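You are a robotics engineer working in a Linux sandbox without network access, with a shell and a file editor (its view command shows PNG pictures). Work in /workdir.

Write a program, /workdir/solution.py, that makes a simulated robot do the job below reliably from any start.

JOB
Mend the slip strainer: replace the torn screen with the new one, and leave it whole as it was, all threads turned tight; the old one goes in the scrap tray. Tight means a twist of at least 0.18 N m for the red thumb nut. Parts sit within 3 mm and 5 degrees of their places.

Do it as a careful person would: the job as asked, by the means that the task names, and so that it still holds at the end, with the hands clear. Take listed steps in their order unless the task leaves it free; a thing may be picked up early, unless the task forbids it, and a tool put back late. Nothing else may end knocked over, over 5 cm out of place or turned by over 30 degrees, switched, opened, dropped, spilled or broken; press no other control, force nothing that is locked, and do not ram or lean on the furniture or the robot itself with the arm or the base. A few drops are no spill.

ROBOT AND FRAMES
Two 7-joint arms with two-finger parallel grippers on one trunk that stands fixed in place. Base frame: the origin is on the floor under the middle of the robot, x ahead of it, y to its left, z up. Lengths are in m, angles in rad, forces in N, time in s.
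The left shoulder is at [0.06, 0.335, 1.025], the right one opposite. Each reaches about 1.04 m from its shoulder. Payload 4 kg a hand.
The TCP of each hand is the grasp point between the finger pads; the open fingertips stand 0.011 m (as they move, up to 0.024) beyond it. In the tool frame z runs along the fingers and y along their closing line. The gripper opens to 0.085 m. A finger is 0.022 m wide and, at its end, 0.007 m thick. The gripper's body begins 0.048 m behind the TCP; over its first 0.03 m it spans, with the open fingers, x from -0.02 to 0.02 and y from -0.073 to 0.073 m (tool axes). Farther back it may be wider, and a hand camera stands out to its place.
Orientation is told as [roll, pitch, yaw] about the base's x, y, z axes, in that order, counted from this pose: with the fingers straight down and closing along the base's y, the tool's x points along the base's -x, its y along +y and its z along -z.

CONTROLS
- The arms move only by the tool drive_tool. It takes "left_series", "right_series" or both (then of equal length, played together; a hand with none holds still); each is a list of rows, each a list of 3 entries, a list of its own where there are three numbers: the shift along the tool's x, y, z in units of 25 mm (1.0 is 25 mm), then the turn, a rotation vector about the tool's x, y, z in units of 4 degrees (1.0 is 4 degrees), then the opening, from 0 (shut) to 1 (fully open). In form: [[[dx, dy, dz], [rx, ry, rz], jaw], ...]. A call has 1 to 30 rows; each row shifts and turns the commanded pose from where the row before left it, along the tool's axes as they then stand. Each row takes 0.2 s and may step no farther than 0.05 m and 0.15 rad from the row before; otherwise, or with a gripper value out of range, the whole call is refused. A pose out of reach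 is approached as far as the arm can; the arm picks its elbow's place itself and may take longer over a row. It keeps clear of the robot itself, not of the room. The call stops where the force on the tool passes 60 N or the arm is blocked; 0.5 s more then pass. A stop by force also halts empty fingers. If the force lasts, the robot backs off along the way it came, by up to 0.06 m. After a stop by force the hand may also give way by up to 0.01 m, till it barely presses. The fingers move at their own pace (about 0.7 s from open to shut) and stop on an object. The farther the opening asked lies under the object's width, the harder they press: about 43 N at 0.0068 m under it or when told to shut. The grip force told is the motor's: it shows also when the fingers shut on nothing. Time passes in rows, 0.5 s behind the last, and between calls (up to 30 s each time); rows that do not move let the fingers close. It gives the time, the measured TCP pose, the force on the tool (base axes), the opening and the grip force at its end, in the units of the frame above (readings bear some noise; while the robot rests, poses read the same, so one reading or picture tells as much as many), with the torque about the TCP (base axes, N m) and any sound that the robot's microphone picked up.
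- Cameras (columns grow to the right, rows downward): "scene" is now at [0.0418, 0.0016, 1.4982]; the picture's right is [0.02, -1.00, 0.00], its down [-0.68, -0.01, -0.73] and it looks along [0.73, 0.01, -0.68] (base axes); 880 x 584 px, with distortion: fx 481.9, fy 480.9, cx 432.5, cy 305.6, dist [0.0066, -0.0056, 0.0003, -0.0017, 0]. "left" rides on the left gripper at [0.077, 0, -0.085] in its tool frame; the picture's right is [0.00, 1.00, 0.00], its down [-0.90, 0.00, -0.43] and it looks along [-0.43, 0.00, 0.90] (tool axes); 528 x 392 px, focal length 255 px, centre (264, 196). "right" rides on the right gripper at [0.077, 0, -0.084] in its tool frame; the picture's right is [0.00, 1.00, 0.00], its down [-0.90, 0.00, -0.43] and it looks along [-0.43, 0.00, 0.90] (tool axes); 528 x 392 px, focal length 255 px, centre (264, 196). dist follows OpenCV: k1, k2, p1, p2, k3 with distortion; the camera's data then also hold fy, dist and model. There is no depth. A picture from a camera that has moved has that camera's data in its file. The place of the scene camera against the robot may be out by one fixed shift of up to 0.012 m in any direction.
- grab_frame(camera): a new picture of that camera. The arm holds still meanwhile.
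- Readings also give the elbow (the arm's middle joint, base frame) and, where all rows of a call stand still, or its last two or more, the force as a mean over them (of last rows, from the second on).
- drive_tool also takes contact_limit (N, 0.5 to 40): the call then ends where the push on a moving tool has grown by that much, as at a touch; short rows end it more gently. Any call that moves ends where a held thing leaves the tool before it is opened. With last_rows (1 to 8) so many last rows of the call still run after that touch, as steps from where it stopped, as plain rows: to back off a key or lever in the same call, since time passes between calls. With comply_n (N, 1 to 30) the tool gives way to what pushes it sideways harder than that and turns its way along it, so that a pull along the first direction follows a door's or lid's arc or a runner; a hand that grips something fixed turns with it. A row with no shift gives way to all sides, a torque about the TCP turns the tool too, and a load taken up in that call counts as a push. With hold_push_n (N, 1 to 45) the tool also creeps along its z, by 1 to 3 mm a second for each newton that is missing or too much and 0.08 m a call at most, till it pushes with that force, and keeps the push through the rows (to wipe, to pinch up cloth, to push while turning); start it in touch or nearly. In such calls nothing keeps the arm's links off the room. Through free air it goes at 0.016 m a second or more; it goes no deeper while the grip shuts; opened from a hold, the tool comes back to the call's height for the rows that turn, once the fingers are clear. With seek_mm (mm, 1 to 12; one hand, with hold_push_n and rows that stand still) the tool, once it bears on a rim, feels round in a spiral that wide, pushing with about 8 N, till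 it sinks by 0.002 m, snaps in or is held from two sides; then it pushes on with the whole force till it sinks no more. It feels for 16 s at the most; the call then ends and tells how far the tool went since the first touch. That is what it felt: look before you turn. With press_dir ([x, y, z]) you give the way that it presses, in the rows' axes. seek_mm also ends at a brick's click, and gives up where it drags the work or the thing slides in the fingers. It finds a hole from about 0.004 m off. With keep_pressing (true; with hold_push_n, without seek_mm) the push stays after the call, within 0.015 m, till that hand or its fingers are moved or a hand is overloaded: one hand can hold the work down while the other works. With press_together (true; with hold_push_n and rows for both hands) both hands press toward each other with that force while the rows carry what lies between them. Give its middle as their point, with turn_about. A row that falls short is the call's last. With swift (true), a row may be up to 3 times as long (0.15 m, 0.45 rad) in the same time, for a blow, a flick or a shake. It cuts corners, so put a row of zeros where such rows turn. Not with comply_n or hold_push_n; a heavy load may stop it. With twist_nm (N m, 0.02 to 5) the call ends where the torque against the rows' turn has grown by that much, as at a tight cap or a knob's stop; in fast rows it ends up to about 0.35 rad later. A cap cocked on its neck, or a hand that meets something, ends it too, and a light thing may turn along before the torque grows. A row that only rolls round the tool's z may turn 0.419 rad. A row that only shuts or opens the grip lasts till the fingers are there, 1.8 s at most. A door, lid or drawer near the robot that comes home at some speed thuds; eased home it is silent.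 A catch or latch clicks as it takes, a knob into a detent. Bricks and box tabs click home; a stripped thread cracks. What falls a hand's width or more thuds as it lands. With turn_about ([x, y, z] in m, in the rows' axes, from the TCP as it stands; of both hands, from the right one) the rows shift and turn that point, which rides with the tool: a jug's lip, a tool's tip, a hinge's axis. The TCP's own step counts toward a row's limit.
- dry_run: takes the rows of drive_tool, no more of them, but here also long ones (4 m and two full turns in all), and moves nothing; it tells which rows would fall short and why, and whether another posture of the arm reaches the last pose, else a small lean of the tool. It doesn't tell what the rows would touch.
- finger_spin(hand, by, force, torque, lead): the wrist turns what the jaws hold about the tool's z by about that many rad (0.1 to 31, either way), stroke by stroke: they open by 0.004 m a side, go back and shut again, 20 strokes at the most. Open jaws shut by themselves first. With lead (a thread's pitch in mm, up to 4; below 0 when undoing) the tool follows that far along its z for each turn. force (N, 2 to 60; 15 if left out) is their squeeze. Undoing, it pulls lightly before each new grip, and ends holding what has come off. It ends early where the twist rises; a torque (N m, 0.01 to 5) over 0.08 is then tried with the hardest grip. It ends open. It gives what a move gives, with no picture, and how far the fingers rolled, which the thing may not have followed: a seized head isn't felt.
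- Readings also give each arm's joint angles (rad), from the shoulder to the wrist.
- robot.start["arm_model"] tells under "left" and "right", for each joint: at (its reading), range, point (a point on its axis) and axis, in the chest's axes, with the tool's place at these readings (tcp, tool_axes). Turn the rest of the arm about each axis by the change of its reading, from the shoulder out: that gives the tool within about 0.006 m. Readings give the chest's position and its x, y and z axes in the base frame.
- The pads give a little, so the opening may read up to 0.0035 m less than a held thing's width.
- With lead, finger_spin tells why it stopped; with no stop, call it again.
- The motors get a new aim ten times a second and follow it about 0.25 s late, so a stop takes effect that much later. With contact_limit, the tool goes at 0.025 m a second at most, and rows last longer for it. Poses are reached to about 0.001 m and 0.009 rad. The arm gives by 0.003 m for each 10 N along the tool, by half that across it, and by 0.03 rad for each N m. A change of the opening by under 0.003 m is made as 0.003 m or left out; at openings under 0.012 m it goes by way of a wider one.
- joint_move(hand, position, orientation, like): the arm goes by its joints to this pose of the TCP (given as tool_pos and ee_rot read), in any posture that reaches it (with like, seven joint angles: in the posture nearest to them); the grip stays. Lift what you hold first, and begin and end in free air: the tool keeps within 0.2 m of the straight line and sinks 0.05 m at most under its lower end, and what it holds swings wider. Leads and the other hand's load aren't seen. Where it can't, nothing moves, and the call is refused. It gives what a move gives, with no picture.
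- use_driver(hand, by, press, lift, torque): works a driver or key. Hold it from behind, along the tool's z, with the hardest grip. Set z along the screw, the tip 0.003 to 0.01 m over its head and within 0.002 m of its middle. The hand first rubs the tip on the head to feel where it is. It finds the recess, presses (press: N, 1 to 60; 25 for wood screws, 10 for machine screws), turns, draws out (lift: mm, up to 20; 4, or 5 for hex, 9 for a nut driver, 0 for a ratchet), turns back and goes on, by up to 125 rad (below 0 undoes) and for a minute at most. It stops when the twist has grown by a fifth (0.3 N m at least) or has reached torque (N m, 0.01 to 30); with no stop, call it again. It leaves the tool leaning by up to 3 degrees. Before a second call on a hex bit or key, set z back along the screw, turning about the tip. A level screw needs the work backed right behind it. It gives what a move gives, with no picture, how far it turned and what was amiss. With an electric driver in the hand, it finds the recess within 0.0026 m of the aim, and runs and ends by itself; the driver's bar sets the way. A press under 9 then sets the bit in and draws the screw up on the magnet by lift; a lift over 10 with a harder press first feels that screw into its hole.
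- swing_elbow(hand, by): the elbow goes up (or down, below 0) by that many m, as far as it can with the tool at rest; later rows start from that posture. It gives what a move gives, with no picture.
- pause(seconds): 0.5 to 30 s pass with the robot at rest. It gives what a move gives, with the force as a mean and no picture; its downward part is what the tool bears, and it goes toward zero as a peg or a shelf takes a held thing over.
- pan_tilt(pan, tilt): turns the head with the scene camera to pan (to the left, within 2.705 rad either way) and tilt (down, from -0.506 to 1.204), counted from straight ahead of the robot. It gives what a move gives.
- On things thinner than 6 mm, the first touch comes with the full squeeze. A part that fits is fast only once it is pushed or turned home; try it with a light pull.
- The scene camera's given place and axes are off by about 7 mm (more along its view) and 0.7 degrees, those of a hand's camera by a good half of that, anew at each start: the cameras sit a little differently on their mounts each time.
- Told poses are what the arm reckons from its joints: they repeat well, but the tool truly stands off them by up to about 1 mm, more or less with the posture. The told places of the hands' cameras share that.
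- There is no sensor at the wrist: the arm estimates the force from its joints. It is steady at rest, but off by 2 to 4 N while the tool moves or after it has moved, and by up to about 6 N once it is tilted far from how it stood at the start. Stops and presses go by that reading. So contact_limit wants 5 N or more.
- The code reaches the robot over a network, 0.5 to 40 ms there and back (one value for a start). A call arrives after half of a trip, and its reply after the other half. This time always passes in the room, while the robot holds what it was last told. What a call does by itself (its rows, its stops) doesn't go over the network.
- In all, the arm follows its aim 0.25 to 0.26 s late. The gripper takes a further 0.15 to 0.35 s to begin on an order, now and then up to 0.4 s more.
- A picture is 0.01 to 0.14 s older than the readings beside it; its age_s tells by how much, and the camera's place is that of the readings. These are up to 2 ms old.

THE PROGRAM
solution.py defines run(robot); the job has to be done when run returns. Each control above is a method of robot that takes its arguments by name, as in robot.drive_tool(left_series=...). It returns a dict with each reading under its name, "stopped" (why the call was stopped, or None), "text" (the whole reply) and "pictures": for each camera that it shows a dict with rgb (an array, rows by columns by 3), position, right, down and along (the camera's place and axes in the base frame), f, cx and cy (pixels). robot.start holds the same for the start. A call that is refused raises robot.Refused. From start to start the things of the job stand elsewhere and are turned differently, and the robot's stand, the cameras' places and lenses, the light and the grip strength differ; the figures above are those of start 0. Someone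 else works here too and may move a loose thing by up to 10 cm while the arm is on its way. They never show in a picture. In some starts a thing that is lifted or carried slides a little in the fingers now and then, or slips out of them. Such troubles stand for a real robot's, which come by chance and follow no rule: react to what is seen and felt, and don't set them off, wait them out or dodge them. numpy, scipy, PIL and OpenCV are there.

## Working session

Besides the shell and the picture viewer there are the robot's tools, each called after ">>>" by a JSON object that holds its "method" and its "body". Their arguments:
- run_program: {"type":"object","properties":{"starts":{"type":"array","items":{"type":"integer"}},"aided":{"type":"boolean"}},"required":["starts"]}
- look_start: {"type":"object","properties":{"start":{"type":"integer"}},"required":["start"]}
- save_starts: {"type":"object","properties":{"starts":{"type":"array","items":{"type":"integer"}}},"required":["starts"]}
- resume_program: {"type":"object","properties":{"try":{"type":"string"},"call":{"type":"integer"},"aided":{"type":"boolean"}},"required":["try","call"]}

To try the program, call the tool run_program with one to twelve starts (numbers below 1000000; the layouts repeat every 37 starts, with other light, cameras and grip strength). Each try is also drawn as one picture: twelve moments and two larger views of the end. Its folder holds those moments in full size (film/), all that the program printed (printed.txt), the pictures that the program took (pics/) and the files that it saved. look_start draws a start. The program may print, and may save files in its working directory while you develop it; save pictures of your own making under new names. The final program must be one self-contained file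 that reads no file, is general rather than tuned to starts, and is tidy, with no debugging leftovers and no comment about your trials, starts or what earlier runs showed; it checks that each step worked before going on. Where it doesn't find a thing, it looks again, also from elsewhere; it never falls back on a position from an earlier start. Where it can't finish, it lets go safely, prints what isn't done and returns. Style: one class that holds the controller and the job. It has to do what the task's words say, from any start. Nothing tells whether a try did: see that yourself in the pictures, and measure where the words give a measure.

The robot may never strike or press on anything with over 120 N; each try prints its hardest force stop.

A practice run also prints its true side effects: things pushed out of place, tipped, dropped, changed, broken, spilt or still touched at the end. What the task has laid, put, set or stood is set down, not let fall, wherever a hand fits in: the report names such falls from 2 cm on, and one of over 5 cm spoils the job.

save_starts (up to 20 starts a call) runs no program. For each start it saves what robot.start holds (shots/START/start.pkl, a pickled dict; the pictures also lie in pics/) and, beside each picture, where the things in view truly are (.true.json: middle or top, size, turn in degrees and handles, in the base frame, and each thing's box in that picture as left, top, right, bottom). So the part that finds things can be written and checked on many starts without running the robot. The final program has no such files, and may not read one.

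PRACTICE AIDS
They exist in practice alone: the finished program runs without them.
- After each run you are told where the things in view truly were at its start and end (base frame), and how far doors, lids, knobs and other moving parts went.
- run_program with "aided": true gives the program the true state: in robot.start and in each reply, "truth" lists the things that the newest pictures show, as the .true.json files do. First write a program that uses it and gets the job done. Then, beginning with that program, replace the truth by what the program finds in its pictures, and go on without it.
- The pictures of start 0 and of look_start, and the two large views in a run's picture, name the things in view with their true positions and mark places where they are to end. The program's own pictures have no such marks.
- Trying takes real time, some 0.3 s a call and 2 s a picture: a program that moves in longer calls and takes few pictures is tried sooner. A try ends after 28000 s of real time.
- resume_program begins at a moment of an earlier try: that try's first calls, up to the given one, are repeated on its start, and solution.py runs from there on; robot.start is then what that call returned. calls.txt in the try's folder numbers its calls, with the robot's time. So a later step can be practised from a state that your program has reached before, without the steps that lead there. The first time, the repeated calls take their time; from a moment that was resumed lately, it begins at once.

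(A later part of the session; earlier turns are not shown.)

```bash
cd /workdir; ls w | head -80; wc -l w/main.py; cat w/build.sh; sed -n 1,420p w/main.py
```

```text
a.png
b.png
base0.py
base1.py
base2.py
build.sh
data.py
drops.py
dv.py
e.py
e1.py
e2.py
e3.py
ed.py
exp1.py
exp2.py
exp3.py
exp4.py
hook.py
ik.py
main.py
main_v1.py
main_v2.py
mont.py
rv.py
sum.py
t1.py
t10.py
t11.py
t12.py
t13.py
t14.py
t15.py
t16.py
t17.py
t2.py
t3.py
t4.py
t5.py
t6.py
t7.py
t8.py
t9.py
vis.py
1441 w/main.py
#!/bin/bash
cd /workdir
if [ "$1" = final ]; then cp w/main.py solution.py; else cat w/main.py w/hook.py > solution.py; [ -n "$1" ] && cat "$1" >> solution.py; fi
python3 -c "import solution" && rm -f log.txt && echo built
"""Mends the slip strainer: thumb nuts and brush bridge off, torn screen into the scrap tray, new screen in,
bridge and nuts back on. Parts are found by fitting their outlines to the camera pictures; every grasp is
planned against the arms' reach and a height map of the table, and every step is checked by eye or by feel."""
from itertools import pairwise
from types import SimpleNamespace as Record

import cv2
import numpy as np
from scipy.spatial import cKDTree
from scipy.spatial.transform import Rotation

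# The robot
SIDES = {'left': 1, 'right': -1}
FINGERS_DOWN = np.diag([-1.0, 1.0, -1.0, 1.0])
FULL_OPENING = 0.085
UPPER_ARM, FOREARM, WRIST_TO_TCP = 0.42, 0.3143, 0.3095
EASY_REACH, FULL_REACH = 0.70, 0.731
STEEPEST_HAND, EASY_TILT, SELF_RIGHTING = 1.0, 0.8, 0.65
MOUNT_SIGMA = {'left': [0.003, 0.003, 0.008, 0.007, 0.007, 0.007], 'right': [0.003, 0.003, 0.008, 0.007, 0.007, 0.007],
               'scene': [0.009, 0.009, 0.014, 0.013, 0.013, 0.013]}

# The table and its map
TABLE = 0.74
TABLE_CHROMA = np.array([-0.24, -0.17])
CELL = 0.005
CELLS = np.stack(np.meshgrid(np.arange(0.3, 1.15, CELL), np.arange(-0.65, 0.75, CELL), indexing='ij'), -1)
LOWEST_STRANGER, TALLEST_STRANGER = 0.06, 0.28
MEETING = np.array([0.59, 0.0, TABLE + 0.39])

# The strainer; heights count from the table
STUD_SPAN = 0.085
SCREEN_SEAT, BRIDGE_SEAT, NUT_SEAT, NUT_LEAD_IN = 0.087, 0.128, 0.136, 0.007
TRAY_FLOOR = 0.004
THREAD_PITCH_MM = 1.25
RUNNING_TORQUE, TIGHTENING_TORQUE, LOOSENING_TORQUE = 0.08, 0.4, 0.6

UP = np.array([0.0, 0.0, 1.0])
HOPELESS = 30.0
MOST_STEPS = 36


# Geometry

def frame(place=(0, 0, 0), yaw=0.0, pitch=0.0, roll=0.0):
    pose = np.eye(4)
    pose[:3, :3] = Rotation.from_euler('xyz', [roll, pitch, yaw]).as_matrix()
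    pose[:3, 3] = place
    return pose


def apply(pose, points):
    return np.asarray(points) @ pose[:3, :3].T + pose[:3, 3]


def shifted(pose, shift):
    new = pose.copy()
    new[:3, 3] += shift
    return new


def at_height(pose, z):
    return shifted(pose, (z - pose[2, 3]) * UP)


def nudged(pose, step, axes=np.eye(3)):
    """The pose shifted by step[:3] and turned about its own origin by step[3:], in the given axes."""
    new = shifted(pose, axes @ step[:3])
    new[:3, :3] = Rotation.from_rotvec(axes @ step[3:]).as_matrix() @ pose[:3, :3]
    return new


def distance(first, second):
    return np.linalg.norm(first[:3, 3] - second[:3, 3])


def turn(first, second):
    return np.arccos(np.clip((np.trace(first[:3, :3].T @ second[:3, :3]) - 1) / 2, -1, 1))


def lean(pose):
    return np.arccos(np.clip(pose[2, 2], -1, 1))


def heading(pose):
    return np.arctan2(pose[1, 0] - pose[0, 1], pose[0, 0] + pose[1, 1])


def wrap(angle):
    return (angle + np.pi) % (2 * np.pi) - np.pi


def twin_nearest(pose, other, symmetry):
    """Of the poses that look alike, turned about their own z by multiples of symmetry, the one nearest the other."""
    angle = heading(np.linalg.inv(pose) @ other)
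    return pose @ frame(yaw=round(angle / symmetry) * symmetry if symmetry else angle)


def ramp(value, zero, one):
    return np.clip((value - zero) / (one - zero), 0, 1)


def steps(limit, step):
    return np.arange(-round(limit / step), round(limit / step) + 1) * step


def circle(radius, z, sides=48, x=0.0, phase=0.0):
    angle = np.arange(sides) * 2 * np.pi / sides + phase
    return np.c_[x + radius * np.cos(angle), radius * np.sin(angle), np.full(sides, z)]


def rectangle(length, width, corner, z):
    arc = circle(corner, z, 24, phase=np.pi / 24)
    return arc + np.sign(arc) * [length / 2 - corner, width / 2 - corner, 0]


def prism(outline, bottom):
    return np.vstack([outline, outline * [1, 1, 0] + bottom * UP])


def block(*sections):
    """The corners of a solid between two level rectangles, each given as (x from, x to, y from, y to, z)."""
    return np.array([(x, y, z) for x0, x1, y0, y1, z in sections for x in (x0, x1) for y in (y0, y1)])


# The arm and the gripper

def shoulder(hand):
    return np.array([0.06, 0.335 * SIDES[hand], 1.025])


def azimuth(hand, place):
    return np.arctan2(*(np.asarray(place) - shoulder(hand))[1::-1])


def hand_pose(place, yaw, pitch=0.0, roll=0.0):
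    """The fingers pointing down at that yaw, then swung about the hand's level axes."""
    return frame(place, yaw) @ nudged(np.eye(4), [0, 0, 0, roll, pitch, 0]) @ FINGERS_DOWN


def backed(tool, gap, up=UP):
    """The hand pose drawn back by gap, as nearly along up as the open fingers allow."""
    way = up - tool[:3, 1] * (up @ tool[:3, 1])
    return shifted(tool, gap * way / np.linalg.norm(way))


def waiting_pose(hand):
    return hand_pose([0.33, 0.47 * SIDES[hand], 1.1], 1.2 * SIDES[hand])


def wrist_offset(hand, tool):
    return tool[:3, 3] - WRIST_TO_TCP * tool[:3, 2] - shoulder(hand)


def wrist_bend(hand, tool):
    """How far the hand is bent down from the forearm, with the elbow up; a straight wrist jams the arm."""
    offset = wrist_offset(hand, tool)
    span, outward = np.linalg.norm(offset), offset * [1, 1, 0] / np.linalg.norm(offset[:2])
    fold = np.arccos(np.clip((span ** 2 + FOREARM ** 2 - UPPER_ARM ** 2) / (2 * span * FOREARM), -1, 1))
    slope = np.arcsin(offset[2] / span) - fold
    return slope - np.arctan2(tool[2, 2], tool[:3, 2] @ outward)


def middle_yaw(hand, place):
    """The hand's yaw over that place with the last joint in the middle of its range."""
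    return azimuth(hand, place) + SIDES[hand] * (np.pi - 0.3)


def hand_angles(tool, near_yaw):
    """Yaw, pitch and roll of a hand pose, the yaw within half a turn of near_yaw."""
    yaw = near_yaw + wrap(heading(tool @ FINGERS_DOWN) - near_yaw)
    roll, pitch, _ = Rotation.from_matrix((frame(yaw=-yaw) @ tool @ FINGERS_DOWN)[:3, :3]).as_rotvec()
    return np.array([yaw, pitch, roll])


def within_reach(hand, tool, reach=FULL_REACH):
    """The pose, drawn level toward the shoulder as far as the arm needs."""
    offset = wrist_offset(hand, tool)
    allowed = np.sqrt(max(reach ** 2 - offset[2] ** 2, 0.01))
    return shifted(tool, offset * [1, 1, 0] * min(allowed / np.linalg.norm(offset[:2]) - 1, 0))


def finger_tip(width):
    """How far the fingertips stand beyond the TCP at this opening."""
    return np.sqrt(0.0568 ** 2 - (width / 2 - 0.0054) ** 2) - 0.0325


def finger_solids(width):
    """The fingers, their links and the palm at this opening, in the tool frame."""
    half, tip = width / 2, finger_tip(width)
    finger = [block((-0.011, 0.011, half, half + 0.008, tip), (-0.011, 0.011, half, half + 0.008, tip - 0.038)),
              block((-0.011, 0.011, half + 0.004, half + 0.013, tip - 0.018),
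                    (-0.014, 0.014, half + 0.002, half + 0.027, tip - 0.047)),
              block((-0.02, 0.02, half + 0.001, half + 0.013, tip - 0.045), (-0.02, 0.02, 0.007, 0.02, -0.085)),
              block((-0.014, 0.014, half + 0.012, half + 0.03, tip - 0.044), (-0.014, 0.014, 0.045, 0.073, -0.092))]
    palm = block((-0.038, 0.038, -0.045, 0.045, -0.08), (-0.038, 0.038, -0.045, 0.045, -0.085))
    return finger + [solid * [1, -1, 1] for solid in finger] + [palm]


def gripper_points(width):
    """Points throughout the gripper, its camera and the wrist, in the tool frame."""
    camera = block((0.05, 0.105, -0.025, 0.025, -0.072), (0.04, 0.115, -0.025, 0.025, -0.125))
    wrist = block((-0.045, 0.045, -0.045, 0.045, -0.13), (-0.045, 0.075, -0.05, 0.05, -0.22))
    mix = np.array([[1, 0], [2 / 3, 1 / 3], [1 / 3, 2 / 3], [0, 1]])
    return np.vstack([np.kron(mix, np.kron(mix, mix)) @ solid for solid in finger_solids(width) + [camera, wrist]])


# The parts. Features are outlines to look for: the silhouette of a 'solid' or what shows through a 'hole', with the
# colour on its inner side (None for any edge). Marks are points that have a colour or, with a negative weight, lie
# just beside it. Sites are places to pinch.

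def feature(kind, colour, *loops, facing=0):
    """An outline; with facing 1 or -1 it shows only from above or from below."""
    return Record(kind=kind, colour=colour, loops=loops, facing=facing)


def site(pose, depth, swing, cost=0.0):
    """The pads close along the pose's y and reach depth past its origin, coming from within swing of its z."""
    return Record(pose=pose, depth=depth, swing=swing, cost=cost)


def make_part(name, features, solids, foot=0.0, symmetry=np.pi, marks=(), least=(0.14, 0.7), **handling):
    """A part; a fit counts only with at least that share of its outlines seen and that agreement."""
    return Record(name=name, features=features, solids=solids, foot=foot, symmetry=symmetry, marks=marks,
                  least=least, pose=None, seat=None, **handling)


def grasps(part, up):
    """The costs and tool poses, in the part's frame, of all its grasps by a hand that comes from about that side."""
    for place in part.sites:
        x, _, z = up @ place.pose[:3, :3]
        level = np.arctan2(x, z)
        for pitch in part.pitches:
            if abs(level + pitch) < place.swing:
                reach = (place.depth - 0.011 * abs(np.sin(pitch))) / np.cos(pitch)
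                yield place.cost, place.pose @ frame(pitch=level + pitch) @ FINGERS_DOWN @ frame((reach - 0.0235) * UP)


def second_grasp(part, first):
    """The cost and tool pose of the best grasp from the part's top while another hand holds it at the first."""
    holder, taker = cKDTree(apply(first, gripper_points(part.width[1]))), gripper_points(part.opening)
    return min(((cost + lean(grasp @ FINGERS_DOWN) + 1000 * max(0.012 - holder.query(apply(grasp, taker))[0].min(), 0),
                 grasp) for cost, grasp in grasps(part, UP)), key=lambda choice: choice[0])


def body_points(part):
    corners = np.vstack([solid[::max(len(solid) // 16, 1)] for solid in part.solids])
    return np.vstack([corners * [k, k, 1] for k in (1, 0.75, 0.5, 0.25)])


def clearance(part, pose):
    """How far the part's lowest point is above the table."""
    return apply(pose, np.vstack(part.solids))[:, 2].min() - TABLE


def make_stand():
    plate = rectangle(0.2088, 0.1291, 0.0129, 0.0067)
    posts = [prism(circle(0.008, 0.142, 8, x), 0) for x in (-STUD_SPAN, STUD_SPAN)]
    return make_part('strainer stand', [feature('solid', 'teal', prism(plate, 0))],
                     [prism(plate, 0), prism(circle(0.0575, 0.075, 16), 0)] + posts)


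def make_tray():
    rim = rectangle(0.168, 0.168, 0.0092, 0.0274)
    wall = block((0.08, 0.084, -0.084, 0.084, 0), (0.08, 0.084, -0.084, 0.084, 0.028))
    return make_part('scrap tray', [feature('solid', 'red', rim, rectangle(0.16, 0.16, 0.0092, 0))],
                     [prism(rim * [1, 1, 0.15], 0)] + [apply(frame(yaw=k * np.pi / 2), wall) for k in range(4)],
                     symmetry=np.pi / 2)


def make_screen(name, colour):
    outer, inner = circle(0.0575, 0.02), circle(0.0533, 0.02)
    features = [feature('solid', colour, prism(outer, -0.0113), circle(0.0512, -0.02)),
                feature('hole', colour, inner, circle(0.0488, -0.016), facing=1),
                feature('solid', None, outer), feature('solid', 'darker', inner, facing=1)]
    marks = [(colour, prism(circle(0.0555, 0.017, 16), -0.009), 1.0), (colour, circle(0.068, 0.02, 16), -0.5)]
    sites = [site(frame(yaw=k * np.pi / 12) @ frame([0.0554, 0, 0.02], yaw), 0.024, 0.9)
             for k in range(24) for yaw in (-np.pi / 2, np.pi / 2)]
    wall = block((0.053, 0.056, -0.015, 0.015, 0.02), (0.053, 0.056, -0.015, 0.015, -0.011))
    solids = [prism(circle(0.0512, -0.016, 16), -0.02)] + [apply(frame(yaw=k * np.pi / 6), wall) for k in range(12)]
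    return make_part(name, features, solids, foot=0.02, symmetry=0.0, marks=marks, sites=sites,
                     pitches=(0.0, 0.3, 0.45, 0.6, 0.8), width=(0.002, 0.009), opening=0.022, lift=0.09, hover=0.038,
                     entry=0.018)


def make_bridge():
    bar = rectangle(0.198, 0.0268, 0.0084, 0)
    knob = np.vstack([prism(circle(0.0124, 0.0226, 24), 0.009), circle(0.0104, 0.0246, 24)])
    arm, brush = (block((-0.0055, 0.0055, -0.0437, 0.0437, -0.0392), (-0.0055, 0.0055, -0.0437, 0.0437, z))
                  for z in (-0.0472, -0.056))
    features = [feature('solid', 'grey', prism(bar, -0.002)), feature('solid', 'black', knob),
                feature('solid', 'wood', arm), feature('solid', 'wood', arm[:, [1, 0, 2]], facing=-1)]
    for x in (-STUD_SPAN, STUD_SPAN):
        features += [feature('hole', 'grey', circle(0.0053, 0, 16, x), circle(0.0053, -0.002, 16, x)),
                     feature('solid', None, circle(0.0053, 0, 16, x))]
    strip = np.array([(x, y, -0.002) for x in steps(0.092, 0.023) for y in (-0.009, 0.009) if x])
    cross = np.vstack([circle(radius, -0.043, 4) for radius in (0.024, 0.039)])
    marks = [('grey', strip, 1.0), ('grey', strip * [1, 2.4, 1], -0.7), ('wood', cross, 0.6),
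             ('black', circle(0.007, 0.017, 4), 0.4), ('black', circle(0.022, 0.017, 4), -0.3)]
    halves = [frame(yaw=yaw) for yaw in (0, np.pi)]
    sites = [site(frame(-0.003 * UP) @ half, 0.021, 1.1) for half in halves]
    sites += [site(end @ frame([0, 0.031, -0.046], np.pi / 2, 0.75 * np.pi) @ half, 0.009, 1.2)
              for end in halves for half in halves]
    return make_part('brush bridge', features, [prism(bar, -0.006), knob, brush, brush[:, [1, 0, 2]]], foot=0.056,
                     marks=marks, sites=sites, pitches=(-0.3, 0.0, 0.25, 0.45, 0.6), width=(0.005, 0.034),
                     opening=0.047, lift=0.085, hover=0.06, entry=0.034)


def make_nut(name):
    top, underside, collar = circle(0.0148, 0.008, 8), circle(0.0148, -0.0026, 8), circle(0.008, -0.008, 16)
    features = [feature('solid', 'red', top, underside), feature('solid', None, top, facing=1),
                feature('solid', 'darker', circle(0.00415, 0.008, 8), facing=1),
                feature('solid', 'yellow', prism(collar, -0.0035), facing=-1),
                feature('solid', 'darker', circle(0.0047, -0.008, 8), facing=-1)]
    marks = [('red', prism(circle(0.012, 0.006, 8), -0.001), 1.0), ('red', circle(0.022, 0.003, 8), -1.3),
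             ('yellow', circle(0.006, -0.008, 4), 0.3), ('yellow', circle(0.006, 0.008, 4), -0.3)]
    sites = [site(frame(yaw=k * np.pi / 12), 0.006, 2 * np.pi, 3.0 * (k % 3 > 0)) for k in range(24)]
    return make_part(name, features, [np.vstack([top, underside, collar])], foot=0.008, symmetry=np.pi / 4, marks=marks,
                     least=(0.33, 0.89), sites=sites, pitches=(-0.4, 0.0, 0.3, 0.55, 0.8), width=(0.022, 0.034),
                     opening=0.045, lift=0.02, hover=0.03, entry=0.013, tight=False)


def assembly(stand, parts):
    """The stand with these parts on their seats, as one thing to look for."""
    features = stand.features + [feature(item.kind, item.colour, *[apply(part.seat, loop) for loop in item.loops])
                                 for part in parts for item in part.features[:1]]
    return make_part('strainer', features, stand.solids)


# Pictures

def colour_maps(rgb):
    """For each material, how much each pixel looks like it. The table serves as the white balance."""
    image = cv2.GaussianBlur(rgb.astype(np.float32), (0, 0), 0.7)
    log = np.log(image + 8)
    chroma = np.dstack([log[..., 0] - log[..., 1], log[..., 2] - log[..., 1]])
    light = image.max(axis=2)
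    cast, level = np.array([0.0, -0.03]), 160.0
    for radius in (0.16, 0.1, 0.06):
        table = (np.linalg.norm(chroma - TABLE_CHROMA - cast, axis=2) < radius) & (light > 70)
        if table.sum() > 2000:
            cast, level = np.median(chroma[table], axis=0) - TABLE_CHROMA, float(np.median(light[table]))
    a, b = np.moveaxis(chroma - cast.astype(np.float32), 2, 0)
    hue, strength, lit = np.degrees(np.arctan2(b, a)), np.hypot(a, b), ramp(light, 15, 30)
    vivid = ramp(strength - 0.2 * ramp(light / level, 0.9, 0.45), 0.33, 0.45)

    def near(middle, spread):
        return ramp(np.abs((hue - middle + 180) % 360 - 180), spread + 8, spread) * lit

    return {'red': near(-14, 20) * ramp(strength, 0.3, 0.6),
            'green': near(-150, 13) * vivid,
            'yellow': near(-84, 12) * ramp(strength, 0.25, 0.55),
            'wood': near(-74, 14) * ramp(strength, 0.15, 0.28) * ramp(strength, 1.0, 0.7),
            'teal': near(176, 14) * ramp(strength, 0.12, 0.25),
            'grey': ramp(np.maximum(strength * 0.7, -a - 0.7 * b - 0.03), 0.22, 0.12),
            'black': ramp(light, 70, 40),
            'darker': -1.5 * np.log(image.sum(axis=2) + 20),
            'table': near(-140, 18) * ramp(-a, 0.12, 0.18) * (1 - vivid)}


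def make_view(picture, mount):
    """A picture with its camera's pose, its colour maps and a mask of what is clear to see."""
    given = np.eye(4)
    given[:3] = np.c_[picture['right'], picture['down'], picture['along'], picture['position']]
    return Record(pose=given @ mount, image=picture['rgb'].astype(np.float32), maps=colour_maps(picture['rgb']),
                  focal=np.array([picture['f'], picture.get('fy', picture['f'])]), dist=picture.get('dist'),
                  centre=np.array([picture['cx'], picture['cy']]) - 0.5, clear=np.float32(1))


def masked(view, solids):
    """The view with its border and these solids blanked out."""
    clear = np.ones(view.image.shape[:2], np.uint8)
    for corners in solids:
        cv2.fillConvexPoly(clear, cv2.convexHull(project(view, corners).astype(np.int32)), 0)
    return Record(**{**vars(view), 'clear': view.clear * cv2.erode(clear, np.ones((5, 5), np.uint8), borderValue=0)})


def project(view, points, camera=None):
    camera = view.pose if camera is None else camera
    local = (points - camera[:3, 3]) @ camera[:3, :3]
    plane = np.clip(local[..., :2] / np.maximum(local[..., 2:], 0.005), -8, 8)
    if view.dist is not None:
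        k1, k2, p1, p2 = view.dist[:4]
        x, y = np.moveaxis(np.clip(plane, -1.3, 1.3), -1, 0)
        r2 = x * x + y * y
        plane = plane + np.stack([x * r2 * (k1 + k2 * r2) + 2 * p1 * x * y + p2 * (r2 + 2 * x * x),
                                  y * r2 * (k1 + k2 * r2) + 2 * p2 * x * y + p1 * (r2 + 2 * y * y)], -1)
    return plane * view.focal + view.centre


def sample(layer, pixels):
    grid = pixels.astype(np.float32).reshape(len(pixels), -1, 2)
    return cv2.remap(layer, grid, None, cv2.INTER_LINEAR).reshape(pixels.shape[:-1] + layer.shape[2:])


def silhouette(view, pose, corners):
    """Points along the silhouette of a convex solid, in its own frame, and their outward normals in the picture."""
    pixels = project(view, apply(pose, corners))
    first = cv2.convexHull(pixels.astype(np.float32), returnPoints=False).ravel()
    second = np.roll(first, -1)
    sides = pixels[second] - pixels[first]
    lengths = np.linalg.norm(sides, axis=1) + 1e-9
    ends = np.cumsum(lengths)
    count = int(np.clip(ends[-1] / 2, 16, 300))
    along = (np.arange(count) + 0.5) * ends[-1] / count
    side = np.searchsorted(ends, along)
    rest = ((ends[side] - along) / lengths[side])[:, None]
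    points = corners[first[side]] * rest + corners[second[side]] * (1 - rest)
    return points, sides[side][:, ::-1] * [1, -1] / lengths[side, None]


def outline(view, pose, item):
    """Points along a feature's outline and their normals, which point away from the material."""
    if item.facing * (pose[:3, 2] @ (view.pose - pose)[:3, 3]) < 0:
        return (), ()
    if item.kind == 'solid':
        return silhouette(view, pose, np.vstack(item.loops))
    points, normals = [], []
    for loop, other in (item.loops, item.loops[::-1]):
        rim, outward = silhouette(view, pose, loop)
        window = project(view, apply(pose, other)).astype(np.float32)
```

```bash
cd /workdir; sed -n 420,800p w/main.py
```

```text
        window = project(view, apply(pose, other)).astype(np.float32)
        shows = [cv2.pointPolygonTest(window, tuple(pixel), False) > 0 for pixel in project(view, apply(pose, rim))]
        points.append(rim[shows])
        normals.append(-outward[shows])
    return np.vstack(points), np.vstack(normals)


def find_edges(view, pixels, normals, colour, span):
    """Along each normal, the offset of the likeliest edge of that colour within span pixels, and its weight."""
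    offsets = np.arange(-span - 3, span + 3.1, 0.5)
    line = pixels[:, None] + offsets[:, None] * normals[:, None]
    sideways = normals[:, None, ::-1] * [1, -1]
    profile = sum(sample(view.image, line + k * sideways) for k in (-1, 0, 1)) / 3

    def at(values, shift):
        return values[:, 6 + shift:len(offsets) - 6 + shift]

    slope = np.linalg.norm(profile[:, 2:] - profile[:, :-2], axis=2)
    before, here, after = (at(slope, k) for k in (-2, -1, 0))
    contrast = np.linalg.norm(at(profile, 3) - at(profile, -3), axis=2) / (np.linalg.norm(at(profile, 0), axis=2) + 60)
    weight = (here >= before) * (here > after) * ramp(contrast, 0.04, 0.14) * ramp(here, 3, 8)
    weight = weight * at(sample(view.clear, line), 0)
    if colour:
        evidence = sample(view.maps[colour], line)
        weight = weight * ramp(at(evidence, -3) + at(evidence, -5) - at(evidence, 3) - at(evidence, 5), 0.2, 1.2)
    sharpest = here / (cv2.dilate(here, np.ones((1, 11), np.uint8)) + 1e-6)
    row = np.arange(len(pixels))
    best = np.argmax(weight * sharpest * np.exp(-0.7 * (offsets[6:-6] / span) ** 2), axis=1)
    before, here, after = before[row, best], here[row, best], after[row, best]
    fraction = np.clip((after - before) / np.maximum(2 * (2 * here - before - after), 1e-6), -0.5, 0.5)
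    return offsets[6 + best] + 0.5 * fraction, weight[row, best]


def guess(part, pose, sigma, axes=np.eye(3)):
    """A pose to be refined; sigma bounds its three shifts and three turns in the given axes."""
    return Record(part=part, pose=pose, sigma=np.array(sigma, float), axes=axes)


def match_edges(views, guesses, poses, span):
    """Pairs the outline points that each view shows with edges in its picture."""
    matches = []
    for v, view in enumerate(views):
        for g, (item, pose) in enumerate(zip(guesses, poses)):
            for line in item.part.features:
                points, normals = outline(view, pose, line)
                if len(points) and (line.colour or span <= 4):
                    pixels = project(view, apply(pose, points))
                    shows = sample(view.clear, pixels) > 0.9
                    if shows.any():
                        points, normals, pixels = points[shows], normals[shows], pixels[shows]
                        offset, weight = find_edges(view, pixels, normals, line.colour, span)
                        matches.append(Record(view=v, guess=g, points=points, normals=normals, weight=weight,
                                              edge=pixels + offset[:, None] * normals))
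    return matches


def fit(views, guesses, spans=(8, 5, 3, 2, 2), mount_sigma=(0,) * 6):
    """Moves the guesses, and with mount_sigma the camera on its mount, until the outlines lie on the pictures'
    edges. Rates each guess and returns the camera's correction."""
    sigma = np.concatenate([item.sigma for item in guesses] + [mount_sigma])
    free = np.flatnonzero(sigma)
    starts, cameras = [item.pose for item in guesses], [view.pose for view in views]
    x = np.zeros(len(sigma))

    def placed(values):
        moves = values.reshape(-1, 6)
        correction = nudged(np.eye(4), moves[-1])
        return ([nudged(start, move, item.axes) for start, move, item in zip(starts, moves, guesses)],
                [camera @ correction for camera in cameras])

    def misses(values):
        poses, eyes = placed(values)
        return np.concatenate([((project(views[m.view], apply(poses[m.guess], m.points), eyes[m.view]) - m.edge)
                                * m.normals).sum(axis=1) for m in matches])

    for span in spans:
        matches = match_edges(views, guesses, placed(x)[0], span)
        if not matches:
            break
        weights = np.concatenate([m.weight for m in matches])
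        base, miss = x.copy(), misses(x)
        jacobian = np.stack([(misses(x + 1e-5 * np.eye(len(x))[k]) - miss) / 1e-5 * sigma[k] for k in free], axis=1)
        for scale in np.geomspace(span, max(span / 6, 0.4), 8):
            left = miss + jacobian @ ((x - base)[free] / sigma[free])
            trust = 0.3 * weights / (1 + (left / scale) ** 2) ** 2 / max(scale, 1)
            normal = jacobian.T @ (jacobian * trust[:, None]) + np.eye(len(free))
            x[free] -= sigma[free] * np.linalg.solve(normal, jacobian.T @ (trust * left) + x[free] / sigma[free])
        for view, eye in zip(views, placed(x)[1]):
            view.pose = eye
    for item, pose in zip(guesses, placed(x)[0]):
        item.pose = twin_nearest(pose, item.pose, item.part.symmetry)
        rate(views, item)
    return nudged(np.eye(4), x[-6:])


def rate(views, item):
    """Sets how well the pictures bear a guess out. Hidden stretches of outline count neither for nor against it."""
    found = denied = total = 0.0
    for view in views:
        for line in item.part.features:
            points, normals = outline(view, item.pose, line)
            if not len(points):
                continue
            pixels = project(view, apply(item.pose, points))
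            hit, any_edge = (weight * (np.abs(offset) < 1.3) for offset, weight in
                             (find_edges(view, pixels, normals, colour, 2) for colour in (line.colour, None)))
            found, total = found + hit.sum(), total + len(points)
            if line.colour not in (None, 'darker'):
                against = np.maximum(sample(view.maps['table'], pixels - 2.5 * normals),
                                     0.5 * (1 - any_edge) * sample(view.maps[line.colour], pixels + 2.5 * normals))
                denied += ((1 - hit) * against * sample(view.clear, pixels)).sum()
    item.seen, item.agreement = found / max(total, 1), found / (found + denied + 1)
    item.merit = item.seen * item.agreement ** 2
    item.good = found > 14 and item.seen > item.part.least[0] and item.agreement > item.part.least[1]


def scan(view, part, poses, shifts, step, count=4):
    """The few best of all these poses, each moved by each shift, by the colours on either side of their outlines."""
    peaks = []
    for pose in poses:
        score = np.zeros(len(shifts))
        lines = [line for line in part.features if line.colour not in (None, 'darker')]
        outlines = [outline(view, pose, line) for line in lines]
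        thin = max(sum(len(points) for points, _ in outlines) // 70, 1)
        for line, (points, normals) in zip(lines, outlines):
            if len(points):
                points, across = apply(pose, points[::thin]), step * normals[::thin] @ view.pose[:3, :2].T
                for block_start in range(0, len(shifts), 5000):
                    batch = slice(block_start, block_start + 5000)
                    inner, outer = (project(view, shifts[batch, None] + points + k * across) for k in (-1, 1))
                    contrast = sample(view.maps[line.colour], inner) - sample(view.maps[line.colour], outer)
                    score[batch] += (contrast * sample(view.clear, inner) * sample(view.clear, outer)).sum(axis=1)
        score *= thin / max(sum(len(points) for points, _ in outlines), 1)
        for _ in range(count):
            best = np.argmax(score)
            peaks.append((score[best], shifted(pose, shifts[best])))
            score[np.linalg.norm(shifts - shifts[best], axis=1) < 0.02] = -1
    chosen = []
    for score, pose in sorted(peaks, key=lambda peak: -peak[0]):
        if score > 0.08 and len(chosen) < count and all(distance(pose, other) > 0.015 or turn(pose, other) > 0.2
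                                                        for other in chosen):
            chosen.append(pose)
    return chosen


def tumble(views, part, middle, extent):
    """The likeliest poses of a part that lies any way up within the extent around the middle, best first.
    Random poses climb toward the part's colours in all views at once."""
    random, corners = np.random.default_rng(0), body_points(part)[::3]
    turns = Rotation.random(20000, random_state=random)
    places = middle + random.uniform(-extent, extent, (len(turns), 3)) * [1, 1, 0.6]
    for scale in np.geomspace(1, 0.1, 12):
        axes = turns.as_matrix()
        places[:, 2] = np.maximum(places[:, 2], TABLE - (axes[:, 2] @ corners.T).min(axis=1))
        score = np.zeros(len(places))
        for colour, points, weight in part.marks:
            placed = places[:, None] + points @ axes.transpose(0, 2, 1)
            for view in views:
                blur = 0.008 * scale * view.focal[0] / np.linalg.norm(view.pose[:3, 3] - middle)
                layer = cv2.GaussianBlur(view.maps[colour] * view.clear, (0, 0), blur)
                score += weight * sample(layer, project(view, placed)).mean(axis=1)
        order = np.argsort(-score)
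        niches = np.round(np.c_[places / 0.025, axes[:, :, 2] / 0.6][order])
        best = order[np.sort(np.unique(niches, axis=0, return_index=True)[1])[:1000]]
        crowd = np.tril(np.linalg.norm(places[best, None] - places[best], axis=2) < 0.03).sum(axis=1)
        poses = [np.vstack([np.c_[axes[k], places[k]], [0, 0, 0, 1]]) for k in best[crowd <= 6][:14]]
        parents = np.repeat(best[crowd <= 25][:200], 30)
        noise = scale * random.normal(size=(len(parents), 6)) * (np.arange(len(parents)) % 30 / 29)[:, None]
        places = places[parents] + 0.015 * noise[:, :3]
        turns = turns[parents] * Rotation.from_rotvec(0.6 * noise[:, 3:])
    return poses


def best_fit(views, guesses, spans):
    """The best borne out of these rival guesses, or None. The first one wins a close contest."""
    for item in guesses:
        fit(views, [item], spans)
    best = max(guesses, key=lambda item: item.merit * (1.15 if item is guesses[0] else 1), default=None)
    return best if best and best.good else None


def likeliest(fits):
    return max(filter(None, fits), key=lambda item: item.merit, default=None)


def cell_of(points):
    index = np.round((points[..., :2] - CELLS[0, 0]) / CELL).astype(int)
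    return tuple(np.moveaxis(np.clip(index, 0, np.array(CELLS.shape[:2]) - 1), -1, 0))


def footprint(corners):
    mask = np.zeros(CELLS.shape[:2], np.uint8)
    cv2.fillConvexPoly(mask, cv2.convexHull(np.stack(cell_of(corners)[::-1], axis=1).astype(np.int32)), 1)
    return mask


def widened(layer, radius):
    size = 2 * round(radius / CELL) + 1
    return cv2.dilate(layer, cv2.getStructuringElement(cv2.MORPH_ELLIPSE, (size, size)))


class StrainerRepair:
    """The controller and the job. InterruptedError ends one step, RuntimeError the whole job."""

    def __init__(self, robot):
        self.robot = robot
        self.state = dict(robot.start)
        self.opening = {hand: FULL_OPENING for hand in SIDES}
        self.mounts = {camera: np.eye(4) for camera in MOUNT_SIGMA}
        self.hand = None
        self.load, self.hold = None, None
        self.tried = []
        self.ceiling = np.full(CELLS.shape[:2], TALLEST_STRANGER, np.float32)
        self.stand, self.tray, self.bridge = make_stand(), make_tray(), make_bridge()
        self.torn, self.new = make_screen('torn screen', 'yellow'), make_screen('new screen', 'green')
        self.nuts = [make_nut('first thumb nut'), make_nut('second thumb nut')]
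        self.parts = [self.stand, self.tray, self.bridge, self.torn, self.new] + self.nuts
        self.torn.seat = self.new.seat = frame(SCREEN_SEAT * UP)
        self.bridge.seat = frame(BRIDGE_SEAT * UP)
        for nut, x in zip(self.nuts, (-STUD_SPAN, STUD_SPAN)):
            nut.seat = frame([x, 0, NUT_SEAT])
        self.mounted = [self.torn, self.bridge] + self.nuts

    # The job

    def run(self):
        try:
            self.survey()
            for _ in range(2):
                self.work()
                self.inspect()
                if not self.undone():
                    print('The strainer is mended and the torn screen lies in the scrap tray.')
                    break
            else:
                raise RuntimeError('the parts do not stay in their places')
        except (RuntimeError, InterruptedError, self.robot.Refused) as trouble:
            print(f'Stopped: {trouble}. Not done: {"; ".join(self.undone() or ["the final check"])}.')
        self.withdraw()

    def undone(self):
        """The parts of the job that are still open, in words."""
        scrapped = self.torn not in self.mounted and self.has_arrived(self.torn, 'tray')
        fitted = self.new in self.mounted
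        checks = [('torn screen into the scrap tray', scrapped), ('new screen into the strainer', fitted),
                  ('brush bridge back on', fitted and self.bridge in self.mounted)]
        return [task for task, done in checks + [(f'{nut.name} tight', nut.tight) for nut in self.nuts] if not done]

    def work(self):
        """Takes step after step until none is left. After a mishap the part is first looked for anew."""
        lost = None
        for _ in range(MOST_STEPS):
            try:
                if lost:
                    self.find(lost)
                step, lost = self.next_step(), None
                if step is None:
                    return
                self.advance(*step)
            except InterruptedError as trouble:
                print(f'Trying again: {trouble}.')
                lost = lost or (None if self.load else step[0])
        raise RuntimeError('too many steps have failed')

    def next_step(self):
        """The part that is due as things stand, and whether it goes to its 'seat', the 'tray' or the 'table'.
        The strainer is opened, topmost part first, while the torn screen or a fallen nut is in it."""
        if self.load:
            return self.load, 'table'
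        fallen_in = any(np.linalg.norm((nut.pose - self.stand.pose)[:2, 3]) < 0.05 for nut in self.nuts)
        covers = [part for part in self.nuts + [self.bridge] if not self.has_arrived(part, 'table')]
        if covers and (fallen_in or self.torn in self.mounted):
            return max(covers, key=lambda part: part.pose[2, 3]), 'table'
        if not self.has_arrived(self.torn, 'tray'):
            return self.torn, 'tray'
        for part in [self.new, self.bridge] + self.nuts[::-1]:
            if part not in self.mounted or (part in self.nuts and not part.tight):
                return part, 'seat'
        return None

    def advance(self, part, destination):
        """Takes one step with a part toward its destination. A nut that binds on its way down comes off again."""
        if part in self.nuts and part in self.mounted:
            if destination == 'seat' and self.run_down(part):
                part.tight = self.tighten(part)
                return
            self.unscrew(part)
            destination = 'table'
        elif part is not self.load:
            destination = self.pick(part, destination)
        if self.place(part, destination) == 'seat' and self.has_arrived(part, 'seat'):
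            self.mounted.append(part)

    def survey(self):
        """Finds the parts, calibrates the three cameras on the strainer and maps the table."""
        for hand in SIDES:
            self.use(hand)
        self.park()
        strainer = assembly(self.stand, self.mounted)
        for pan, tilt in ((0.08, 0.82), (-0.3, 0.82), (0.45, 0.82), (0.08, 0.6)):
            self.call('pan_tilt', pan=pan, tilt=tilt)
            overview = self.look('scene')
            if found := self.search([overview], strainer, frame([0.68, 0.05, TABLE]), (0.24, 0.45)):
                break
        else:
            raise RuntimeError('the strainer is nowhere to be seen')
        self.move_stand(found.pose)
        views = [view for hand in SIDES for view in self.calibrate(hand, strainer)]
        self.align(overview)
        for view in views + [overview]:
            self.chart(view)
        for part in (self.tray, self.new):
            if found := self.search([overview], part, frame([0.7, 0, TABLE + part.foot]), (0.26, 0.55)):
                part.pose = found.pose
            else:
                self.find(part)
        for part in self.parts:
            self.ceiling[widened(footprint(apply(part.pose, np.vstack(part.solids))), 0.015) > 0] = 0

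    def inspect(self):
        """Looks the tray and the finished strainer over."""
        for part in [self.torn, self.tray] + self.mounted:
            if not self.look_at(part):
                self.find(part)
        for part in self.mounted:
            if distance(part.pose, self.stand.pose @ part.seat) > 0.004:
                raise RuntimeError(f'the {part.name} is not in its place')

    def withdraw(self):
        """Sets down whatever is still held, on a bare spot or else where it is, and takes the hand away."""
        def let_go():
            self.move(at_height(self.tool(), TABLE), pace=0.005, contact_limit=6)
            self.release(self.load)

        for action in (lambda: self.load and self.place(self.load, 'table'), lambda: self.load and let_go(), self.park):
            try:
                action()
            except (RuntimeError, InterruptedError, self.robot.Refused) as trouble:
                print(f'While withdrawing: {trouble}.')

    # Threads

    def unscrew(self, nut):
        """Spins the nut up its stud until it comes off in the fingers."""
        nut.tight = False
        for _ in range(6):
            self.straddle(nut)
            if 'come off' in self.spin(-1, 30, LOOSENING_TORQUE)[0]:
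                self.grip(0.0)
                self.take_over(nut, FINGERS_DOWN @ frame(-0.019 * UP))
                return
        raise InterruptedError(f'the {nut.name} does not come off')

    def run_down(self, nut):
        """Spins the nut down lightly until it binds. Returns whether it then lies on the bridge."""
        bound = False
        for _ in range(7):
            self.straddle(nut)
            if bound:
                return nut.pose[2, 3] < TABLE + NUT_SEAT + 0.002
            bound = 'twist' in self.spin(1, 25, RUNNING_TORQUE)[0]
        return False

    def tighten(self, nut):
        """Turns the nut on until a fresh grip meets the tightening torque at once. Returns whether it did."""
        for turns in range(5):
            stop, rolled = self.spin(1, 25, TIGHTENING_TORQUE)
            self.straddle(nut)
            if turns and 'torque asked' in stop and rolled < 1.0:
                return nut.pose[2, 3] < TABLE + NUT_SEAT + 0.002
        return False

    def spinning_pose(self, nut):
        """The hand upright over the nut's stud, its fingertips just short of the nut's underside."""
        seat = apply(self.stand.pose, nut.seat[:3, 3])
        place = np.array([*(seat[:2] + nut.pose[:2, 3]) / 2, np.clip(nut.pose[2, 3], seat[2], seat[2] + 0.01) + 0.018])
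        return hand_pose(place, middle_yaw(self.hand, place))

    def straddle(self, nut):
        """Centres the open fingers of the nearer hand on a nut that is on its stud, with the wrist unwound."""
        for _ in range(5):
```

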